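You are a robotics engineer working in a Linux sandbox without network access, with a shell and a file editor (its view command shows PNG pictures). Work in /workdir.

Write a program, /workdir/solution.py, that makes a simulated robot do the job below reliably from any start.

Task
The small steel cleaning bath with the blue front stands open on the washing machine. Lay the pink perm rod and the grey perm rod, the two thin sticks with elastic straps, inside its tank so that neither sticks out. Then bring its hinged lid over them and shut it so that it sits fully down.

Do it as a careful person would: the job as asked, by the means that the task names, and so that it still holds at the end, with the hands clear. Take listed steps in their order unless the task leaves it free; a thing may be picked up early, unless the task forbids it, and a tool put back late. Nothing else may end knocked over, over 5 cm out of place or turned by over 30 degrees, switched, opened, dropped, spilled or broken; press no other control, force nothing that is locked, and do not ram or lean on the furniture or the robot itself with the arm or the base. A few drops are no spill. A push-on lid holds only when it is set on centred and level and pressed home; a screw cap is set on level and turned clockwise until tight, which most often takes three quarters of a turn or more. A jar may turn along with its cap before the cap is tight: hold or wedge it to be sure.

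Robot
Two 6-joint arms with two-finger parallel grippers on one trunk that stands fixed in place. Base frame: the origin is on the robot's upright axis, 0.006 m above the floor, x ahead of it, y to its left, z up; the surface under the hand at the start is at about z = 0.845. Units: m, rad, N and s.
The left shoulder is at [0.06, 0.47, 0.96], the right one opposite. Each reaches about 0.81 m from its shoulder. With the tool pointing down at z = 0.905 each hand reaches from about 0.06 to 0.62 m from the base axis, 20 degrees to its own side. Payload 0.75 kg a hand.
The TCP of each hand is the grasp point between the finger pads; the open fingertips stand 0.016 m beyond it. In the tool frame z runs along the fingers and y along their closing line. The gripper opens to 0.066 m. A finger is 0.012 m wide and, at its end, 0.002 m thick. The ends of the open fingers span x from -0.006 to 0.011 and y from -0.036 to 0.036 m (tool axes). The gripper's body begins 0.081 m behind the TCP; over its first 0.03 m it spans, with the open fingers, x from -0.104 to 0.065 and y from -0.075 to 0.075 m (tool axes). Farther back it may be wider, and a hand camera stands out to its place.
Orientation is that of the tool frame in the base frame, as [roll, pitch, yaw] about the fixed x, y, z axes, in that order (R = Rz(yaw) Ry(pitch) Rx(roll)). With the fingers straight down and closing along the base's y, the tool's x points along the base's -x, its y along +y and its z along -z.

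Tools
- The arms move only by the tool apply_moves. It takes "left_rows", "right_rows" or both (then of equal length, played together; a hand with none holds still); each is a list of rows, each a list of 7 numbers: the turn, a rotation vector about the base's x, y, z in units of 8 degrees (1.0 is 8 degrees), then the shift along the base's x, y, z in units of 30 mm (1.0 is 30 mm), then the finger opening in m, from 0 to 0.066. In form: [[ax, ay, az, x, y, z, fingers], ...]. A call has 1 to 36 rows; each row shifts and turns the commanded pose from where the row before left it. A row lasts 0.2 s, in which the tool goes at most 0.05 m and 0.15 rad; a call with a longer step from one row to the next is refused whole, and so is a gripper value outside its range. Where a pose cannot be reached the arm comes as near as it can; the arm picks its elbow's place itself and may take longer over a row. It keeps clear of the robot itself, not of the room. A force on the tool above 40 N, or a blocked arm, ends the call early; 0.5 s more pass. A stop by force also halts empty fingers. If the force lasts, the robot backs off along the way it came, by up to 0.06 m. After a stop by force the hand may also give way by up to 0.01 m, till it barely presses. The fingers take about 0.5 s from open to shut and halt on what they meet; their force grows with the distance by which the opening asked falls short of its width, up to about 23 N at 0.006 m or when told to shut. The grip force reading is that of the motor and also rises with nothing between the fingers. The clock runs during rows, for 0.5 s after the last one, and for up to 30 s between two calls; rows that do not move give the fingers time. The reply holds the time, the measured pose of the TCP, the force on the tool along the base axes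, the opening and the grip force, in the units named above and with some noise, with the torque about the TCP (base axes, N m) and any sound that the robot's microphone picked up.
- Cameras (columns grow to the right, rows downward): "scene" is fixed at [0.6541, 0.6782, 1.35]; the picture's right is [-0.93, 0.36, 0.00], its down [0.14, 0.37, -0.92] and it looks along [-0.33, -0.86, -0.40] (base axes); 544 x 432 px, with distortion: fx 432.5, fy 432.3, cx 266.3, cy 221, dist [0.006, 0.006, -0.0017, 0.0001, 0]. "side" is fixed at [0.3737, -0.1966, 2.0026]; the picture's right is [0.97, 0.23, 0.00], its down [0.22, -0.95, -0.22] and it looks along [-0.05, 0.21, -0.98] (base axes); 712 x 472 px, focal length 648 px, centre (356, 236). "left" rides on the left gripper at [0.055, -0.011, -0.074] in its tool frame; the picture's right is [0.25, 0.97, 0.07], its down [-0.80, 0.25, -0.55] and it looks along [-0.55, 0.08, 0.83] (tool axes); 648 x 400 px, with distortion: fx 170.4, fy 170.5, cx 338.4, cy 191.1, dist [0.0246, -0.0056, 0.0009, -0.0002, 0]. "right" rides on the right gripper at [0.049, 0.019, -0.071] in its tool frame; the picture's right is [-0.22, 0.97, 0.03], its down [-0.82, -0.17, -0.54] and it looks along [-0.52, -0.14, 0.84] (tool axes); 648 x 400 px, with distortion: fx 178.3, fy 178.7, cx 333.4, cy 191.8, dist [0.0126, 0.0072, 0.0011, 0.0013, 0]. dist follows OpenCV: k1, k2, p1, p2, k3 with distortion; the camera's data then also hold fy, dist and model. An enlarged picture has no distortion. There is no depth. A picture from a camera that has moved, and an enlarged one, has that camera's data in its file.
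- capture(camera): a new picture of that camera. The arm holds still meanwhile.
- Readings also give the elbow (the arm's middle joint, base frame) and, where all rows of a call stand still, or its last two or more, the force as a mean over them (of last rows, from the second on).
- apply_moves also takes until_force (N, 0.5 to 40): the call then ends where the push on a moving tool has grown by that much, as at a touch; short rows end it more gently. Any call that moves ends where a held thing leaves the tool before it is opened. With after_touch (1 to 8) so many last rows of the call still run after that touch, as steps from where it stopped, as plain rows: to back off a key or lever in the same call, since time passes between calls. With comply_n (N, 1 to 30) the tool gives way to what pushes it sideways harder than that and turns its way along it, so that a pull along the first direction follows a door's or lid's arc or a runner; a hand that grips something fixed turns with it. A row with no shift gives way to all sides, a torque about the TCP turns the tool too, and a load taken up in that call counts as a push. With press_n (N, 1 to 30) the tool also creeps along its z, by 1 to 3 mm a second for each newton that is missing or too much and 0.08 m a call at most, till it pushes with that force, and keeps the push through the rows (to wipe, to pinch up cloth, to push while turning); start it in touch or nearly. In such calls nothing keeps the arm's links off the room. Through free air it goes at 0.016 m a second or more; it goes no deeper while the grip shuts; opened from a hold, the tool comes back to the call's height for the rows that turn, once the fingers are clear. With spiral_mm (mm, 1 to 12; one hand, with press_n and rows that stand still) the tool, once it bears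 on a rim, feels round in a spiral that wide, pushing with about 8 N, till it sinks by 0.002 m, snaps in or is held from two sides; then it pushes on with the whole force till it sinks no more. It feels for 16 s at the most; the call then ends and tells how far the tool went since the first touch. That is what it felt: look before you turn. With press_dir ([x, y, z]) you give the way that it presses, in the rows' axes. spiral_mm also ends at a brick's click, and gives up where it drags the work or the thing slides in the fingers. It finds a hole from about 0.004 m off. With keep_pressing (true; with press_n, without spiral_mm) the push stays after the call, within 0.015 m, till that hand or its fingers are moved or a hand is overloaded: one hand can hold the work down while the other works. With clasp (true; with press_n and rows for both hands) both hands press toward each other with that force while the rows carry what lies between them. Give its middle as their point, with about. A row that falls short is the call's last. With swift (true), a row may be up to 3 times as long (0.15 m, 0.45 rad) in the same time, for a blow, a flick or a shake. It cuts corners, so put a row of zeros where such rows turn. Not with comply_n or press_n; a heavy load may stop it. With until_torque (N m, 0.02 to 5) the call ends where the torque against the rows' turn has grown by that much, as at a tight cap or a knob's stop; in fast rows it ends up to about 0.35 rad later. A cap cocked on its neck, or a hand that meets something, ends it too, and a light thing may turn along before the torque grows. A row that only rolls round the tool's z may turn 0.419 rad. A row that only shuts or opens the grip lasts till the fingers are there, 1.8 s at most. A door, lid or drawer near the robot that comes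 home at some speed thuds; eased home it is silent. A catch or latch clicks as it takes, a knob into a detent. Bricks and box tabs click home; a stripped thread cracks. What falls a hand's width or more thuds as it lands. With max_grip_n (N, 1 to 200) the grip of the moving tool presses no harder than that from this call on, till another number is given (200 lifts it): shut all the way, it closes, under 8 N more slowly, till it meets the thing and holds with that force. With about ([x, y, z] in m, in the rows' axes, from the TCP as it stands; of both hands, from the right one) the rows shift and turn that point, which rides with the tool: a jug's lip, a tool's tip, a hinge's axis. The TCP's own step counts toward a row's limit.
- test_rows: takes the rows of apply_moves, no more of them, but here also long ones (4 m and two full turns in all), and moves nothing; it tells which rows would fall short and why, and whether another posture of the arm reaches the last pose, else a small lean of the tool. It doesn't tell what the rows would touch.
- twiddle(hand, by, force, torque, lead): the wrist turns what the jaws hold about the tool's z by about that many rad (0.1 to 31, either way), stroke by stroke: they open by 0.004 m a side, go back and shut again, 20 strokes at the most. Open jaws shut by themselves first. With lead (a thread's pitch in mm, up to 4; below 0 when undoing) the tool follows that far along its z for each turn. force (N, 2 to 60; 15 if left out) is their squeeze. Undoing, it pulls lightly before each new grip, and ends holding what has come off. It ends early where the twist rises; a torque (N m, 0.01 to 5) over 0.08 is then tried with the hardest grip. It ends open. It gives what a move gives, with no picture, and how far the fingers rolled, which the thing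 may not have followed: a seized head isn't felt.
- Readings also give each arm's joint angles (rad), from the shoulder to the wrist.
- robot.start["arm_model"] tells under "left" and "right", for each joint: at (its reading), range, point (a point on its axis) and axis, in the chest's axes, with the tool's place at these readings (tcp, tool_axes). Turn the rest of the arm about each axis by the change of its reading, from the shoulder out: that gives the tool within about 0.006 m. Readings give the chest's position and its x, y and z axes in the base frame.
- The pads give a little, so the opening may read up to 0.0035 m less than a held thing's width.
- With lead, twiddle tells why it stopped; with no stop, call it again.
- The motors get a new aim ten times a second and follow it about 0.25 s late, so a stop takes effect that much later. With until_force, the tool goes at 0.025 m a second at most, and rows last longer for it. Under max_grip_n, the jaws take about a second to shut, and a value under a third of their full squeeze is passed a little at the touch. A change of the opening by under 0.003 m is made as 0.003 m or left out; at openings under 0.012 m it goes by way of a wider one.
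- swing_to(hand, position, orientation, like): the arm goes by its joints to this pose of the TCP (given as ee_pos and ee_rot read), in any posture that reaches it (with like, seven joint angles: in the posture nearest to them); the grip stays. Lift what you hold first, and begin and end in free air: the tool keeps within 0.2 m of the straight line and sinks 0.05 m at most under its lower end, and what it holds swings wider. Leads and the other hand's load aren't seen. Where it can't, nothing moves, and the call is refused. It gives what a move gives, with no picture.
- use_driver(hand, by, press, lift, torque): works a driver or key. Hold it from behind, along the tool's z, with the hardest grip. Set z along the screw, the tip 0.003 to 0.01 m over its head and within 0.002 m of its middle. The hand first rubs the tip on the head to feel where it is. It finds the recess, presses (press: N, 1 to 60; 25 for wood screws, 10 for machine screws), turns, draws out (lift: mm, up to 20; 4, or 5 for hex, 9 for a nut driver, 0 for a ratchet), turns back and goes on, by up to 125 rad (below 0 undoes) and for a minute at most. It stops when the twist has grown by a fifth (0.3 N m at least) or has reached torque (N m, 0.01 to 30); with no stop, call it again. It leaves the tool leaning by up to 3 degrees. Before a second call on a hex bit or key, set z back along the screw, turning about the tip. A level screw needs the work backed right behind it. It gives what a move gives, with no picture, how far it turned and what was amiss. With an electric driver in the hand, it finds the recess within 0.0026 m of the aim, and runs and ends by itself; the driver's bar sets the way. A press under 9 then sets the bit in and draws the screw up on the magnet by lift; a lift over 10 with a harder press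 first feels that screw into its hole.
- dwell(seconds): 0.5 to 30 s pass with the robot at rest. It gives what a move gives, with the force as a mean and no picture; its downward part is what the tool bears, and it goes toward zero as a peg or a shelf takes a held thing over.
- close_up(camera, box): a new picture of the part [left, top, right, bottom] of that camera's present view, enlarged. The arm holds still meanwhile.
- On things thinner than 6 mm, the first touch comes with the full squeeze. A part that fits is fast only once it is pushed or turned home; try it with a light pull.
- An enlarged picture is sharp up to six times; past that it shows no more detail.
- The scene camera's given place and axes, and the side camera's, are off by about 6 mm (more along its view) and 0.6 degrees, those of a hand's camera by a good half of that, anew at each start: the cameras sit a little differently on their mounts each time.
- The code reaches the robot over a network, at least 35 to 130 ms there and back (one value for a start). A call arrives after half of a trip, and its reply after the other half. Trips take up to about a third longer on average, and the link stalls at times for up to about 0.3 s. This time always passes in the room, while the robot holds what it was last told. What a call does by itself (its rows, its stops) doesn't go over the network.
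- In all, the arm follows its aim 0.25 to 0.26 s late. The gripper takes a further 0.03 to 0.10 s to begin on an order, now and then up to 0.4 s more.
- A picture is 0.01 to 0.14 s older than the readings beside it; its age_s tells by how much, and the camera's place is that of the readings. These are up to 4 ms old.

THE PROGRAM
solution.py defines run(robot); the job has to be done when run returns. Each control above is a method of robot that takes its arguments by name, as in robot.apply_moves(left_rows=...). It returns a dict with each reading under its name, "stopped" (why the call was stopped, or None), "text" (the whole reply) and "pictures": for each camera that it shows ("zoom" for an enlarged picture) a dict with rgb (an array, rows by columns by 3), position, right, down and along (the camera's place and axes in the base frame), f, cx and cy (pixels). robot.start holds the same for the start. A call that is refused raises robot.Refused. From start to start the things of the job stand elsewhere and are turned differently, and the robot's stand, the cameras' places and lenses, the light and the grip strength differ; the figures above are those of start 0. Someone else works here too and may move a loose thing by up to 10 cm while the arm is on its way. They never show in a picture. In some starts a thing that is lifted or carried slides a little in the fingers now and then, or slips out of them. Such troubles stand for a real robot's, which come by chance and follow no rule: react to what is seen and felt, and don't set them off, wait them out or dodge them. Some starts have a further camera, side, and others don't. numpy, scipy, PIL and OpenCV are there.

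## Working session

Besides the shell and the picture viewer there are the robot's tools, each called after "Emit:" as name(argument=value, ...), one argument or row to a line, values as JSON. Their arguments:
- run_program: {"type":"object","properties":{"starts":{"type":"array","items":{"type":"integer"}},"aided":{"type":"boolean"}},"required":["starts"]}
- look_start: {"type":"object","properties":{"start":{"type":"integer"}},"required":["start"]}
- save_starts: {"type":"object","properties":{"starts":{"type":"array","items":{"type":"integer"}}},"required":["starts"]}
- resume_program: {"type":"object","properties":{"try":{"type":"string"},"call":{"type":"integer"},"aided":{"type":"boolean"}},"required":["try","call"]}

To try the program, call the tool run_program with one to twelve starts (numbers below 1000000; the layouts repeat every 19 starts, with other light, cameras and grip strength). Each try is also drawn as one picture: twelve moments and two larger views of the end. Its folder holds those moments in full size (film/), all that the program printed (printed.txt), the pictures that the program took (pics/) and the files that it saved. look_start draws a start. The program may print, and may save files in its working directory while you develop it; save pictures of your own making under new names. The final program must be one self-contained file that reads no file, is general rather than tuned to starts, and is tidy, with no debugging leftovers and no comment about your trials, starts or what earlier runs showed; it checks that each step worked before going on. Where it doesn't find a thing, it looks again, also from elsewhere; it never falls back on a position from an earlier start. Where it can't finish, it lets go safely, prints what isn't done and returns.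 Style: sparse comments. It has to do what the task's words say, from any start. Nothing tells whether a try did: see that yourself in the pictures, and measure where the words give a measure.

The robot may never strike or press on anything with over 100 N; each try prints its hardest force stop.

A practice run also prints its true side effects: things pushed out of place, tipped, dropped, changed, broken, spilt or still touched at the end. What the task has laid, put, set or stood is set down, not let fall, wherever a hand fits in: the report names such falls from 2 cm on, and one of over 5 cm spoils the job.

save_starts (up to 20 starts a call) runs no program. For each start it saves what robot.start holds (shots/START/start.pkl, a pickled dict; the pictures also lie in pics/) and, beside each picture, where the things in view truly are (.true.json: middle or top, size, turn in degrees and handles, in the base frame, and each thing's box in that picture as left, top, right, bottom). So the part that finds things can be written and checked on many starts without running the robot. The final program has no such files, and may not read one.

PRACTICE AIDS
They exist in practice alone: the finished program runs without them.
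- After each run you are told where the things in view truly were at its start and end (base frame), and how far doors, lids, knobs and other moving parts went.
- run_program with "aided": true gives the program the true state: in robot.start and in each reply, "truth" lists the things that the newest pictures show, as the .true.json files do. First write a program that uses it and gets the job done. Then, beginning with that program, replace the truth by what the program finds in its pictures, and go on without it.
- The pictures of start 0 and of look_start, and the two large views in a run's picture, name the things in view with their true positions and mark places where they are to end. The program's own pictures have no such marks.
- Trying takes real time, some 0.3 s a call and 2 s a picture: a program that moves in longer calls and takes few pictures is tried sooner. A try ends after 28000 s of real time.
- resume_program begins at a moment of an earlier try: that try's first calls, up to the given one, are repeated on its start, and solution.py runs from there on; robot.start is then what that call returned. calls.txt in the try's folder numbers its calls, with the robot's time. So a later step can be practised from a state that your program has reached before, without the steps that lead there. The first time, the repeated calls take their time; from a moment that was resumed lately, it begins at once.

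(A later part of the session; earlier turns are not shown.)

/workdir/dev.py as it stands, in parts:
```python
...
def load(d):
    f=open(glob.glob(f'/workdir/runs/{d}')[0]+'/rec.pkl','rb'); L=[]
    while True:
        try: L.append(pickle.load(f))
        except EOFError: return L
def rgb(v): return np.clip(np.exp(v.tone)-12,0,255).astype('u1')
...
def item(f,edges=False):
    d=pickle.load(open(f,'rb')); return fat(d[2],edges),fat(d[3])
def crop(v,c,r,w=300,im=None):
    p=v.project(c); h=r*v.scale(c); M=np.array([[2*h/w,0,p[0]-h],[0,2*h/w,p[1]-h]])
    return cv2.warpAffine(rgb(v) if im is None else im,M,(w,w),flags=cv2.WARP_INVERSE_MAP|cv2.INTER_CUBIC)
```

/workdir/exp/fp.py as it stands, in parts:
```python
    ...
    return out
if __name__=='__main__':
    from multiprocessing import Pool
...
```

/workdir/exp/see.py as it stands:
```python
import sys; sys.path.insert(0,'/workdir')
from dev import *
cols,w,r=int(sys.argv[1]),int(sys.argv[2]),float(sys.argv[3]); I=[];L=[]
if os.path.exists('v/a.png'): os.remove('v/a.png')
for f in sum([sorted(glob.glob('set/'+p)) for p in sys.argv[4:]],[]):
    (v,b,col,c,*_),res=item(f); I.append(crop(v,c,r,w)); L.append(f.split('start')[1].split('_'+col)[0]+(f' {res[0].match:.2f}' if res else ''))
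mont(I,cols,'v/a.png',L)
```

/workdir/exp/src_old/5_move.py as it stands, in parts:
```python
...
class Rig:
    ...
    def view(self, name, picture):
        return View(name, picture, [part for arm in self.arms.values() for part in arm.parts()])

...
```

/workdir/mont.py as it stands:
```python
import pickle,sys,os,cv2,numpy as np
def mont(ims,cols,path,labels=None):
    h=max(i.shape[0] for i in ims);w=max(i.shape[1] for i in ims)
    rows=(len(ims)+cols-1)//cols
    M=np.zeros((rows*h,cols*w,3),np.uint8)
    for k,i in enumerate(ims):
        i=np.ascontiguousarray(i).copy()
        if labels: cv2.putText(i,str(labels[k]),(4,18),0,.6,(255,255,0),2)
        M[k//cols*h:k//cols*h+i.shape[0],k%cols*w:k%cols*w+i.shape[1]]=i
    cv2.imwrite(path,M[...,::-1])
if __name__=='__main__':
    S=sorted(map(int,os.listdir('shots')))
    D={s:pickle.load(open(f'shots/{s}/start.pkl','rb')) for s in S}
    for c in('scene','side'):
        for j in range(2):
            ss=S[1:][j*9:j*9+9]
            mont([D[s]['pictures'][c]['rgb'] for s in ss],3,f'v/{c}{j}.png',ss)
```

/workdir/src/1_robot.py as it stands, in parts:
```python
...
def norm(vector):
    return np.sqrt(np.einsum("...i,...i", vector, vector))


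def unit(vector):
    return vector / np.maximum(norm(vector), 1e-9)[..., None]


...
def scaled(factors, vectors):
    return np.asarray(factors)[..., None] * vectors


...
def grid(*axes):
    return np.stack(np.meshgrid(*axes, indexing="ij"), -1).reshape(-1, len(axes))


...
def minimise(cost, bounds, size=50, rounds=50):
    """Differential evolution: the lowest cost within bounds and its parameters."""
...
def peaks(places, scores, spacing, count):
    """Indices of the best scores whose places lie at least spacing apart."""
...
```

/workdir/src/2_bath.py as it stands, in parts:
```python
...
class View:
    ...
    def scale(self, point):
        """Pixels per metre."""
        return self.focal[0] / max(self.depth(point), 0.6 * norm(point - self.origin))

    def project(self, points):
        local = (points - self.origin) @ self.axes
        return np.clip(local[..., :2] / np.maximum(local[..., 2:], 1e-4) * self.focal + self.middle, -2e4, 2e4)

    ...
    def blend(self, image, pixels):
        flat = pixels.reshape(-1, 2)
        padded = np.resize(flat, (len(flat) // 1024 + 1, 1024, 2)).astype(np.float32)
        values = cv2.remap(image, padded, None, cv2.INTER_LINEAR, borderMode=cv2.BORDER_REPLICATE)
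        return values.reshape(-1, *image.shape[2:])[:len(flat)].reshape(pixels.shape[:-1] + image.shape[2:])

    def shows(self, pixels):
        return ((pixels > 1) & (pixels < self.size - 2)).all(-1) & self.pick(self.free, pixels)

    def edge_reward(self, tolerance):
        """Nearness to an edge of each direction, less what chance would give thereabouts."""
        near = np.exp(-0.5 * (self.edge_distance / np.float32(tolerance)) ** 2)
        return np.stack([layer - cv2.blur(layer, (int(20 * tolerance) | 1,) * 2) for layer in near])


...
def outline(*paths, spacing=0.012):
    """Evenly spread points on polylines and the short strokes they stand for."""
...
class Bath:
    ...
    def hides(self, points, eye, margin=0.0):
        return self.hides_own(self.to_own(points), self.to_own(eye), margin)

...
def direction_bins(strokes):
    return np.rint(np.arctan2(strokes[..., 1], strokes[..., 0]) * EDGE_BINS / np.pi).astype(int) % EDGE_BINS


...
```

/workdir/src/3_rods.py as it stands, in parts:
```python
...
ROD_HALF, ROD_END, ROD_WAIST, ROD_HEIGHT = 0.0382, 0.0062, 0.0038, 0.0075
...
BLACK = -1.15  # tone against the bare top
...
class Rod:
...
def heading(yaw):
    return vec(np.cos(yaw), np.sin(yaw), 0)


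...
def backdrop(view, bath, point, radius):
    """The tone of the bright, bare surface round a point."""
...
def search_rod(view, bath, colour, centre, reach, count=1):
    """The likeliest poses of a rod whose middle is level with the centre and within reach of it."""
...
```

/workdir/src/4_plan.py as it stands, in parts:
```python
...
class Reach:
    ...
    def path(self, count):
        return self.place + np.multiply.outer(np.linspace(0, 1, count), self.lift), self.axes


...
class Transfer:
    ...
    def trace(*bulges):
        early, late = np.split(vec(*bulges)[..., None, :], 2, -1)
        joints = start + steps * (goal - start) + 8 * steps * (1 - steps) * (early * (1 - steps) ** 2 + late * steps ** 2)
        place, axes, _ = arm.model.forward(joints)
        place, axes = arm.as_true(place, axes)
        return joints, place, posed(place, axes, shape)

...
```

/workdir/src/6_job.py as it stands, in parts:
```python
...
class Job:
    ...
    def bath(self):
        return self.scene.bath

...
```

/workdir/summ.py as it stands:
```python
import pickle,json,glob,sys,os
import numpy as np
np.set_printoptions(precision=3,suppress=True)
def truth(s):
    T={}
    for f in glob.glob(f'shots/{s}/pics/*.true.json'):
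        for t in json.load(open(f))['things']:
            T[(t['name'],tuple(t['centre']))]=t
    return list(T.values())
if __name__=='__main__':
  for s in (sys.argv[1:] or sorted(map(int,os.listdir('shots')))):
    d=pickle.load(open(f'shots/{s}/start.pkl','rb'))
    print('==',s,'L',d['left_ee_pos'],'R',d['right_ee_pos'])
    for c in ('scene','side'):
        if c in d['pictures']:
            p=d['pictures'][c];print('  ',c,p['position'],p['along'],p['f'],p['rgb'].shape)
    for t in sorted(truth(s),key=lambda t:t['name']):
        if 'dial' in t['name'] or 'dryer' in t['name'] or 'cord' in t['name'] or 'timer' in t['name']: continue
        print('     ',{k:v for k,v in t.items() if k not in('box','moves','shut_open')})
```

View /workdir/v/a.png

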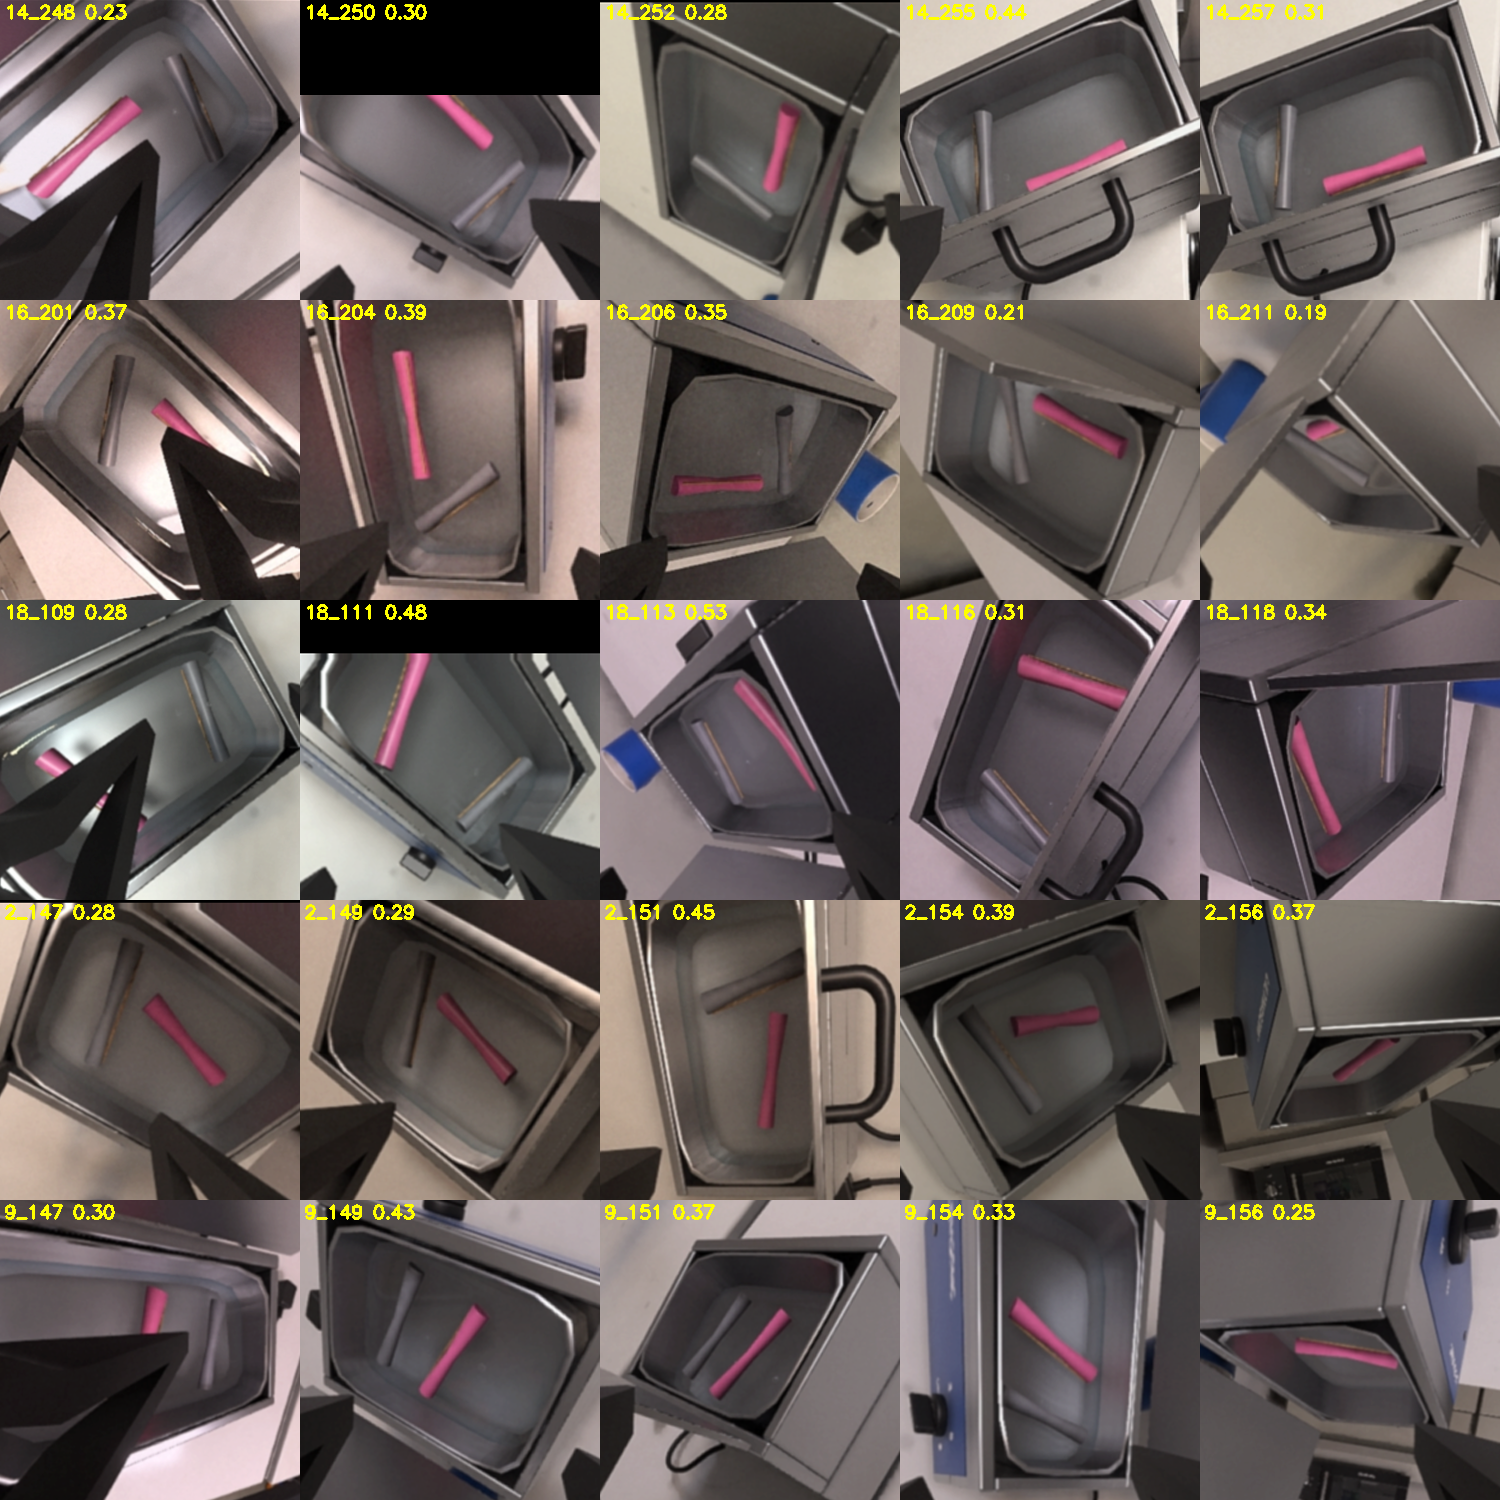

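```bash
cd /workdir && python exp/see.py 6 250 .065 '*grey_hover*' '009_start14_18*grey_spot_right*' '009_start16_1*grey_spot_left*' '009_start2_[01][019]*grey_spot_left*' '009_start9_1[01]*grey_spot_left*'
```

```text
(no output)
```

View /workdir/v/a.png

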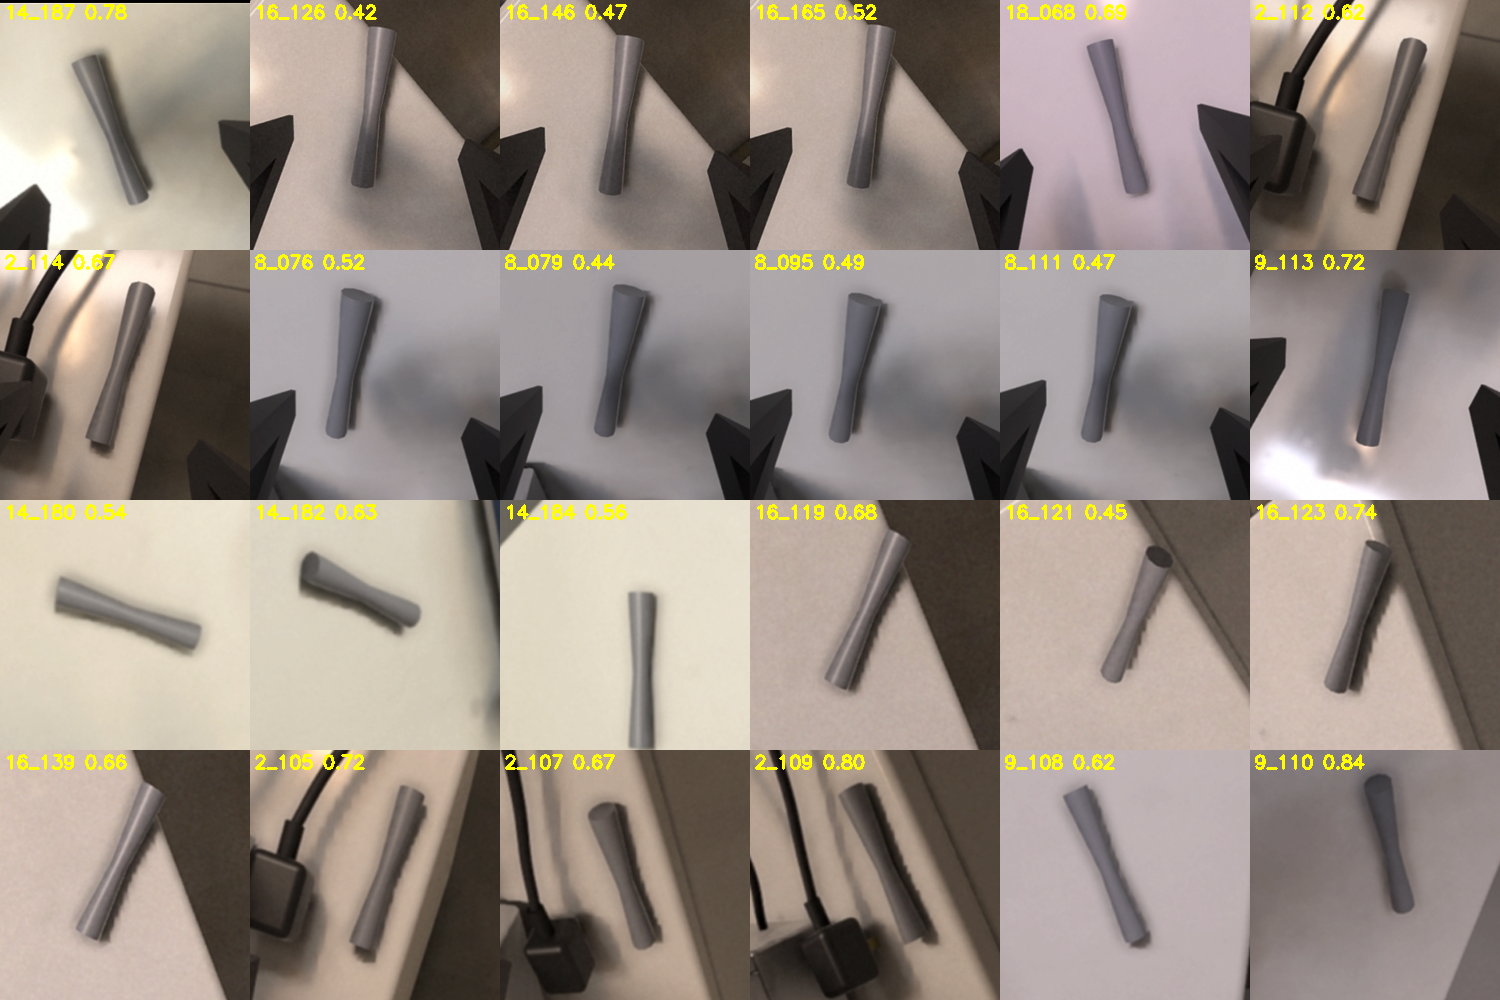

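```bash
cd /workdir && for s in 2 9 14 16 18; do echo == $s; grep -E "rod <|drop left|SETBACK|slide|touch|in tank" runs/009_start$s/log.txt | cut -c1-150 | head -$([ $s = 16 ] && echo 40 || echo 19) | grep -v "^$" | tail -$([ $s = 14 ] && echo 1 || echo 40); done; tail -22 runs/009_start16/log.txt | cut -c1-150
```

```text
== 2
 15  71s rod <pink [ 0.393 -0.165  0.849] 73 h38.0 m0.89>
 32 147s touch -0.0007024
 48 176s drop left 0.001781 [1.  0.6 1.8] gap 0.0112
 60 208s rod <pink [ 0.38  -0.073  0.849] 161 h37.8 m0.93>
 76 260s touch 0.002625
 92 299s drop left 0.01685 [ 0.4 -0.7 16.8] gap 0.0132
 99 309s in tank (<pink [0.424 0.145 0.934] 62 h36.8 m0.96> <pink [0.432 0.159 0.934] 62 h33.2 m0.42>)
109 351s rod <grey [0.391 0.3   0.849] 0 h38.5 m0.85>
123 390s touch 0.01027
140 433s drop left 0.00693 [-1.7 -0.2  6.9] gap 0.0119
147 444s in tank (<grey [0.412 0.085 0.934] -2 h33.2 m0.28>)
149 453s in tank (<grey [0.419 0.086 0.934] 1 h38.0 m0.29>)
151 462s in tank ()
154 478s in tank (<grey [0.416 0.081 0.934] -6 h37.4 m0.39>)
156 488s in tank ()
206 703s SETBACK the grey rod is not to be seen
212 721s in tank (<grey [0.417 0.087 0.934] 2 h37.8 m0.29>)
215 737s in tank (<grey [0.412 0.085 0.934] -3 h33.3 m0.33>)
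218 753s in tank (<grey [0.418 0.085 0.934] -2 h34.9 m0.34>)
== 9
 17  78s rod <pink [ 0.41  -0.257  0.849] 141 h38.5 m0.93>
 32 125s touch 0.01672
 45 150s drop left 0.0161 [ 0.4  0.5 16.1] gap 0.0113
 57 181s rod <pink [ 0.349 -0.042  0.849] 97 h38.7 m0.93>
 72 229s touch 0.009461
 91 273s drop left -0.0007378 [ 0.249  1.018 -0.738] gap 0.0113
 98 286s in tank (<pink [0.555 0.044 0.933] 2 h39.4 m0.92> <pink [0.569 0.044 0.933] 3 h37.6 m0.42> <pink [0.536 0.044 0.933] 3 h42.4 m0.37>)
110 332s rod <grey [0.486 0.248 0.849] 25 h39.4 m0.62>
124 364s touch -0.001134
140 404s drop left 0.01089 [-1.8  0.8 10.9] gap 0.0113
147 415s in tank (<grey [0.568 0.002 0.933] 7 h36.3 m0.30>)
149 426s in tank ()
151 436s in tank ()
154 452s in tank ()
156 461s in tank (<grey [0.548 0.025 0.933] 170 h36.4 m0.25>)
215 711s SETBACK the grey rod is not to be seen
221 730s in tank ()
224 747s in tank ()
227 765s in tank (<grey [0.577 0.002 0.934] 3 h43.2 m0.26>)
== 14
241 736s drop left -0.0005084 [-1.088  1.373 -0.508] gap 0.011
== 16
 19  88s rod <pink [ 0.565 -0.08   0.853] 155 h39.1 m0.79>
 31 159s touch 0.007219
 32 161s slide [-0.02  0.03  0.  ]
 51 195s drop left 0.004291 [ 0.7 -0.1  4.3] gap 0.0113
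 67 245s rod <pink [ 0.355 -0.049  0.853] 43 h37.9 m0.95>
 85 292s touch 0.009445
105 335s drop left -0.0003311 [-0.111  0.274 -0.331] gap 0.0113
112 348s in tank (<pink [0.456 0.098 0.938] 32 h38.7 m0.68> <pink [0.493 0.121 0.938] 34 h38.7 m0.23>)
123 396s rod <grey [0.308 0.322 0.853] 134 h33.2 m0.68>
126 414s SETBACK the grey rod is not where it was
143 463s rod <grey [0.307 0.326 0.853] 134 h37.6 m0.66>
146 481s SETBACK the grey rod is not where it was
163 532s rod <grey [0.309 0.324 0.853] 135 h33.6 m0.65>
175 562s touch 0.006033
194 614s drop left 0.0002194 [-0.054 -0.988  0.219] gap 0.0113
201 627s in tank (<grey [0.495 0.146 0.938] 154 h33.2 m0.37>)
204 643s in tank ()
206 653s in tank (<grey [0.487 0.147 0.938] 148 h34.7 m0.31>)
209 671s in tank (<grey [0.452 0.077 0.938] 40 h35.0 m0.21> <grey [0.479 0.099 0.938] 43 h40.0 m0.21>)
211 681s in tank (<grey [0.491 0.142 0.938] 169 h43.2 m0.19> <grey [0.431 0.146 0.938] 8 h41.5 m0.17>)
282 1002s SETBACK the grey rod is not to be seen
292 1029s in tank ()
295 1050s in tank ()
298 1070s in tank (<grey [0.493 0.15  0.938] 153 h37.5 m0.78> <grey [0.478 0.158 0.938] 152 h42.9 m0.47>)
== 18
 19  96s rod <pink [0.524 0.183 0.85 ] 80 h39.2 m0.91>
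 34 133s touch -0.0003237
 53 179s drop left 0.009062 [0.2 2.2 9.1] gap 0.0117
 60 190s in tank (<pink [0.362 0.09  0.934] 152 h39.5 m0.95> <pink [0.389 0.075 0.934] 151 h42.3 m0.29> <pink [0.346 0.098 0.934] 152 h33.2 m0.29>)
 66 219s rod <grey [ 0.371 -0.125  0.85 ] -1 h40.9 m0.74>
 79 257s touch 0.001186
102 310s drop left 0.001956 [ 0.8 -0.3  2. ] gap 0.0117
109 326s in tank (<grey [0.34  0.073 0.934] 107 h39.9 m0.26>)
111 336s in tank ()
113 345s in tank ()
116 364s in tank ()
118 376s in tank (<grey [0.32  0.065 0.934] 114 h33.2 m0.34>)
177 633s SETBACK the grey rod is not to be seen
187 658s in tank ()
190 675s in tank ()
193 694s in tank ()
196 712s in tank ()
255 992s SETBACK the grey rod is not to be seen
261 1014s in tank (<grey [0.3   0.08  0.935] 86 h35.1 m0.30>)
270 951s register right 0.4505 0.7379 [-2.5  4.8  1.5] [ -9.2  -6.8 -27.6]
271 952s spot right (<grey [ 0.649 -0.071  0.853] 2 h33.3 m0.34>)
275 972s spot left (<grey [0.791 0.271 0.853] 110 h36.2 m0.30>)
279 991s spot right (<grey [ 0.839 -0.235  0.853] 29 h33.4 m0.51>)
281 1001s register right 0 0 [0. 0. 0.] [0. 0. 0.]
282 1002s spot right (<grey [ 0.9   -0.22   0.853] 161 h34.5 m0.47>)
282 1002s SETBACK the grey rod is not to be seen
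290 1019s follow <bath [0.459 0.129 0.846] -148.6 lid 91.7> 1.246
292 1028s register left 0.8479 1.993 [2.  1.2 0.2] [ 1.6 -4.2  5.8]
292 1029s in tank ()
295 1049s register right 0.7659 1.95 [-4.4  7.   0.8] [  0.    7.3 -11.4]
295 1050s in tank ()
298 1069s register left 0.8149 2.643 [-1.267 -0.605 -0.044] [ 0.5 10.6 -6.2]
298 1070s in tank (<grey [0.493 0.15  0.938] 153 h37.5 m0.78> <grey [0.478 0.158 0.938] 152 h42.9 m0.47>)
298 1072s stroke right 0.1619
301 1094s register right 0.7695 2.744 [ 1.434 -1.239  1.215] [-2.   1.7  9.3]
319 1143s follow <bath [0.458 0.13  0.845] -148.5 lid 57.2> 0.9884
319 1146s stroke left 0.5088
321 1157s register left 0.7927 3.051 [-0.636 -0.408 -0.123] [-2.4 -2.6 -2. ]
336 1197s lid left 0.002825
344 1217s follow <bath [0.459 0.13  0.846] -148.6 lid 0.0> 0.7801
344 1217s end
```

```bash
cd /workdir && cat > exp/trace.py <<'E'
import sys; sys.path.insert(0,'/workdir')
from dev import *
# trace.py run a-b a-b ...
L=load(sys.argv[1])
for r in sys.argv[2:]:
  a,b=map(int,r.split('-')); last={}
  for n in range(1,b+1):
    name,k,o=L[n]
    if name!='apply_moves': continue
    s=[x for x in k if x.endswith('rows')][0][:-5]; R=np.array(k[s+'_rows']); p=np.array(o[s+'_ee_pos'])
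    if n>=a: print(n,s[0],len(R),'cmd',np.round(R[:,3:6].sum(0)*30,1),'moved',np.round((p-last.get(s,p))*1e3,1),'F',np.round(o[s+'_contact_force']),'gap %.1f'%(o[s+'_finger_gap']*1e3),o['stopped'] or '',[l for l in o['text'].split('\n') if 'sound' in l or 'heard' in l] or '')
    last[s]=p
  print()
E
python exp/trace.py 009_start14 74-78 103-110; python exp/trace.py 009_start9 23-33; grep -E "register|hover|spot" runs/009_start9/log.txt | head -22 | cut -c1-120
```

```text
75 r 4 cmd [0. 0. 0.] moved [ 0.3  0.8 -1.7] F [ 4. 15.  6.] gap 36.0  
76 r 4 cmd [  4.1  -2.3 -18. ] moved [ -0.3  -1.8 -21.6] F [ 5. 19.  6.] gap 36.0  
77 r 3 cmd [ 7.1 -0.5 -9.6] moved [ 7.8  1.2 -0.1] F [ 3. 10.  6.] gap 36.0  
78 r 1 cmd [0.  0.  6.5] moved [ 0.4 -2.  -0.5] F [ -8. -24.  -3.] gap 36.0  

103 r 4 cmd [0. 0. 0.] moved [0.4 0.4 0.1] F [ -7. -24.  -3.] gap 36.0  
104 r 4 cmd [  0.1   0.4 -18. ] moved [  0.7   2.  -11.9] F [2. 7. 6.] gap 36.0  
105 r 3 cmd [  1.5  -0.4 -15.1] moved [  0.9   0.2 -15.6] F [0. 4. 6.] gap 36.0  
106 r 2 cmd [ 2.5  0.4 -7.3] moved [  1.3  -1.8 -11.5] F [ -7. -21.  -1.] gap 36.0  
107 r 2 cmd [ 3.1  3.3 -4. ] moved [ 1.9  2.6 -1.6] F [ -9. -23.   5.] gap 36.0  
108 r 2 cmd [ 1.6  0.9 -4. ] moved [1.1 2.2 0.3] F [-6. -8. 11.] gap 36.0  
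109 r 1 cmd [0.  0.  3.7] moved [ 0.3  0.6 -0.2] F [ -6. -11.   5.] gap 36.0  
110 r 4 cmd [0. 0. 0.] moved [2.1 0.  2.1] F [-3. -8.  5.] gap 0.0  

23 r 2 cmd [ 2.9 -7.6  1. ] moved [ 4.1 -6.  -0.1] F [4. 2. 3.] gap 66.0  
26 r 4 cmd [0. 0. 0.] moved [0.4 0.2 0. ] F [6. 5. 4.] gap 36.0  
27 r 4 cmd [ -1.9  -0.9 -18. ] moved [ -0.5  -0.7 -12.4] F [3. 2. 6.] gap 36.0  
28 r 3 cmd [ -1.4  -0.3 -14.3] moved [ -1.5  -0.8 -13.6] F [3. 2. 5.] gap 36.0  
29 r 2 cmd [ 0.1  0.6 -7.4] moved [ 0.7  0.2 -6.2] F [ 5.  3. 11.] gap 36.5  
30 r 2 cmd [-0.6  0.4 -4.4] moved [0.3 0.1 0. ] F [ 6.  2. 19.] gap 37.2  
31 r 2 cmd [-0.9  0.3 -4.4] moved [0.1 0.1 0. ] F [ 3. -0. 22.] gap 37.2  
32 r 1 cmd [0.  0.  5.7] moved [-0.2 -0.2  0. ] F [-3. -4. 14.] gap 36.7  
33 r 4 cmd [0. 0. 0.] moved [-1.5 -1.1  0.3] F [-2. -4. 15.] gap 11.3  

  6  27s register left 0.667 3.228 [ 3.7 -2.2 -0.6] [  2.5 -11.1 -15. ]
  9  42s register right 0.6819 3.48 [-0.6 -3.4  3.2] [-3.4 -4.9 -3. ]
 12  60s spot side (<pink [ 0.41  -0.257  0.849] 141 h38.5 m0.93>)
 14  68s register right 0.382 0.5135 [1.4 3.2 0.4] [-7.6  1.8 -5.7]
 15  70s spot right (<pink [ 0.434 -0.262  0.849] 141 h39.5 m0.78>)
 17  78s spot right (<pink [ 0.473 -0.265  0.849] 141 h33.2 m0.57>)
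 19 112s spot right (<pink [ 0.412 -0.238  0.849] 142 h38.3 m0.61>)
 19 112s hover off [ 1.4 18.4  0. ] 0.4803 lean 0
 22 115s spot right (<pink [ 0.414 -0.263  0.849] 141 h43.2 m0.68>)
 22 115s hover off [ 3.4 -6.4  0. ] -0.7912 lean 0
 24 117s spot right (<pink [ 0.41  -0.256  0.849] 141 h43.2 m0.71>)
 24 117s hover off [-0.318  0.933  0.   ] 0.1619 lean 0
 54 171s spot side (<pink [ 0.349 -0.042  0.849] 97 h38.7 m0.93>)
 56 179s register right 0.6175 2.602 [2.5 2.7 1.2] [ -5.    7.8 -10.4]
 57 181s spot right (<pink [ 0.347 -0.043  0.849] 97 h37.5 m0.94>)
 61 218s spot left (<pink [ 0.359 -0.037  0.849] 99 h41.7 m0.91>)
 61 218s hover off [9.5 5.2 0. ] 2.299 lean 0
 63 220s spot left (<pink [ 0.349 -0.043  0.849] 100 h41.8 m0.91>)
 63 220s hover off [-0.613 -1.048  0.   ] 0.1087 lean 0
 80 251s register left 0.7189 1.475 [ 0.071  0.438 -0.239] [ 1.6  2.1 -7. ]
 82 259s register left 0.7135 1.432 [-0.613 -0.274 -0.167] [-1.5  2.9 -0.5]
 98 284s register left 0.7544 1.656 [0.9 1.6 0.7] [  7.8 -11.3  -2. ]
```

```bash
cd /workdir && python - <<'E'
from dev import *
S=[]
for s in sorted(map(int,os.listdir('shots'))):
    R=[t for t in truth(s) if t['name']=='perm rod']
    S.append([s]+[tuple(np.round(np.array(t['size'])*1e3,1)) for t in R])
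for x in S[:6]+S[19:22]: print(x[0],np.array(x[1:]).ravel())
A=np.array([y for x in S for y in x[1:]]); print(A.min(0),A.max(0),A.mean(0),A.std(0))
E
grep -h "spot side" runs/00[789]_*/log.txt | grep -E "m0.[789]" | awk '{print $5,$(NF-1)}' | sort | uniq -c | tr '\n' ' '
```

```text
0 [80. 13. 14. 80. 13. 14.]
1 [76. 12. 15. 76. 12. 15.]
2 [76. 12. 15. 76. 12. 15.]
3 [75. 12. 15. 75. 12. 15.]
4 [76. 12. 14. 76. 12. 14.]
5 [74. 12. 14. 74. 12. 14.]
20 [76. 12. 15. 76. 12. 15.]
21 [76. 12. 15. 76. 12. 15.]
22 [75. 12. 15. 75. 12. 15.]
[74. 12. 14.] [80. 13. 15.] [76.518 12.411 14.607] [1.547 0.492 0.488]
      1 (<grey h37.9       1 (<grey h38.5       1 (<grey h40.1       1 (<grey h41.0       1 (<pink h37.2       1 (<pink h37.3       2 (<pink h37.5       2 (<pink h37.8       1 (<pink h37.9       1 (<pink h38.0       1 (<pink h38.1       1 (<pink h38.2       1 (<pink h38.5       1 (<pink h38.7       1 (<pink h39.1       1 (<pink h39.2 
```

```bash
cd /workdir && cat > exp/rod2.py <<'E'
def rod_outline():
    """Stations along the rod, offsets across it and the role of points on its outline."""
    along = np.linspace(-0.93, 0.93, 12)
    radii = (ROD_WAIST + (ROD_END - ROD_WAIST) * np.abs(along) ** 1.3)
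    return along, radii

def outline_match(view, bath, colour, white, middle, yaw, size, parts=False):
    direction = heading(yaw)[..., None, :]
    middle = middle[..., None, :]
    across = unit(np.cross(direction, middle - view.origin))
    size = np.asarray(size)

    def edge(points, normals):
        pixels = view.project(points)
        normals = unit(view.project(points + 0.001 * normals) - pixels)
        slopes = view.blend(view.slope, pixels)
        strength = np.maximum(np.abs((slopes * normals).sum(-1)) - 2 * np.abs((slopes * normals[..., ::-1]) @ [1, -1]), 0)
        return np.where(view.shows(pixels) & ~bath.hides(points, view.origin, 0.002), strength / (strength + FA*view.faint), 0.3)

    along, radii = rod_outline()
    axis = middle + scaled(scaled(size * ROD_HALF, along), direction)
    sides = [edge(axis + scaled(scaled(size, radii), sign * across), across).mean(-1) for sign in (-1, 1)]
    caps, tails = [], []
    for sign in (-1, 1):
        end = middle + scaled(scaled(size * ROD_HALF, [sign]), direction)
        ray = unit(end - view.origin)
        outward = sign * np.cross(ray, across)
        spread = np.array([-0.45, 0, 0.45])
        caps.append(edge(end + scaled(ROD_END * np.abs((ray * direction).sum(-1)) * np.sqrt(1 - spread ** 2), outward) + scaled(ROD_END * spread, across), outward).mean(-1))
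        tails.append(edge(end + scaled(sign * np.array([0.009, 0.009, 0.015, 0.015]), direction) + scaled(ROD_END * np.array([-1, 1, -1, 1])*.85, across), across).mean(-1))
    tones = view.blend(view.tone, view.project(axis)) - white
    pinkness = np.clip((tones[..., 0] - tones[..., 1] - 0.15) / 0.15, 0, 1)
    hue = pinkness if colour == "pink" else np.clip((0.4 - np.ptp(tones, axis=-1)) / 0.12, 0, 1) * np.clip((tones.max(-1) - BLACK + 0.2) / 0.2, 0, 1)
    seen = view.shows(view.project(axis)) & ~bath.hides(axis, view.origin, 0.002)
    hue = np.where(seen, hue, 0.8).mean(-1)
    if parts: return np.array([*sides,*caps,*tails,hue])
    return (sum(sides) + np.minimum(*sides) + sum(caps) - 0.7 * sum(tails)) / 5 * np.minimum(1.3 * hue, 1)
FA=1
def search_rod2(view, bath, colour, centre, reach, count=1):
    white = backdrop(view, bath, centre, np.clip(reach, 0.06, 0.2))
    places = centre + grid(*[np.arange(-reach, reach, 0.002)] * 2, [0])
    places = places[view.shows(view.project(places)) & ~bath.hides(places, view.origin)]
    if not len(places):
        return []
    yaws = np.arange(36) * np.pi / 36
    reward = view.edge_reward(max(1.2, 0.0012 * view.scale(centre)))
    along, radii = rod_outline()
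    scores = []
    for yaw in yaws:
        across = unit(np.cross(heading(yaw), centre - view.origin))
        sides = [scaled(ROD_HALF * along, heading(yaw)) + scaled(sign * radii, across) for sign in (-1, 1)]
        pixels = view.project(places[:, None, None] + np.array(sides))
        column, row = np.moveaxis(np.clip(np.rint(pixels), 0, view.size - 1).astype(int), -1, 0)
        got = reward[direction_bins(pixels[:, :, -1:] - pixels[:, :, :1]), row, column].mean(-1)
        scores.append(got.sum(1) + got.min(1))
    scores = np.array(scores)
    rods = []
    for k in peaks(places, scores.max(0), 0.012, 6):
        def mismatch(a, b, yaw, size):
            return -outline_match(view, bath, colour, white, places[k] + scaled(a, heading(y0)) + scaled(b, heading(y0 + np.pi / 2)), yaw, size)
        y0 = yaws[scores[:, k].argmax()]
        miss, (a, b, yaw, size) = minimise(mismatch, [(-0.014, 0.014), (-0.003, 0.003), (y0 - 0.08, y0 + 0.08), (0.85, 1.2)], size=30, rounds=30)
        rods.append(Rod(colour, places[k] + a * heading(y0) + b * heading(y0 + np.pi / 2), yaw, size * ROD_HALF, -miss))
    return sorted(rods, key=lambda rod: -rod.match)[:count]
E
cat > exp/e_rod.py <<'E'
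import sys; sys.path.insert(0,'/workdir')
from dev import *
if os.environ.get('NEW'): exec(open('exp/rod2.py').read()); search_rod=search_rod2
TANK={2:(.416,.085),9:(.568,.002),14:(.458,-.025),16:(.493,.148),18:(.338,.072)}
def one(f):
    (v,b,col,c,reach,*_),old=item(f,True); s=int(f.split('start')[1].split('_')[0]); t0=time.time()
    kind=f.split('_')[-2]
    res=search_rod(v,b,'grey' if kind=='tank' else col,c,reach,6)
    if not res: return f,None,crop(v,c,.1,250)
    r=res[0]; nxt=max([x.match for x in res if norm(x.middle-r.middle)>.025],default=0)
    im=rgb(v).copy()
    for e in (-1,1): cv2.circle(im,tuple(np.rint(v.project(r.middle+e*r.half*heading(r.yaw))).astype(int)),max(2,int(.002*v.scale(c))),(0,255,0),-1)
    return f,(r.match,nxt,r.half,time.time()-t0),crop(v,c,.1,190,im)
if __name__=='__main__':
    from multiprocessing import Pool
    if os.path.exists('v/a.png'): os.remove('v/a.png')
    F=sum([sorted(glob.glob('set/'+p)) for p in sys.argv[1:]],[]); O=Pool(2).map(one,F); I=[]
    for f,r,im in O:
        if r:
            im=im.copy(); cv2.putText(im,f.split('start')[1].split('_')[0]+':'+f.split('_')[2]+f' {r[0]*100:.0f}/{r[1]*100:.0f} h{r[2]*1e3:.0f}',(2,14),0,.5,(255,255,0),2); I.append(im)
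    mont(I,8,'v/a.png'); print(len(I),np.mean([r[3] for _,r,_ in O if r]))
E
export OMP_NUM_THREADS=1 OPENBLAS_NUM_THREADS=1; NEW=1 python exp/e_rod.py '*_tank_*' '*grey_hover*'
```

```text
57 0.879744153273733
```

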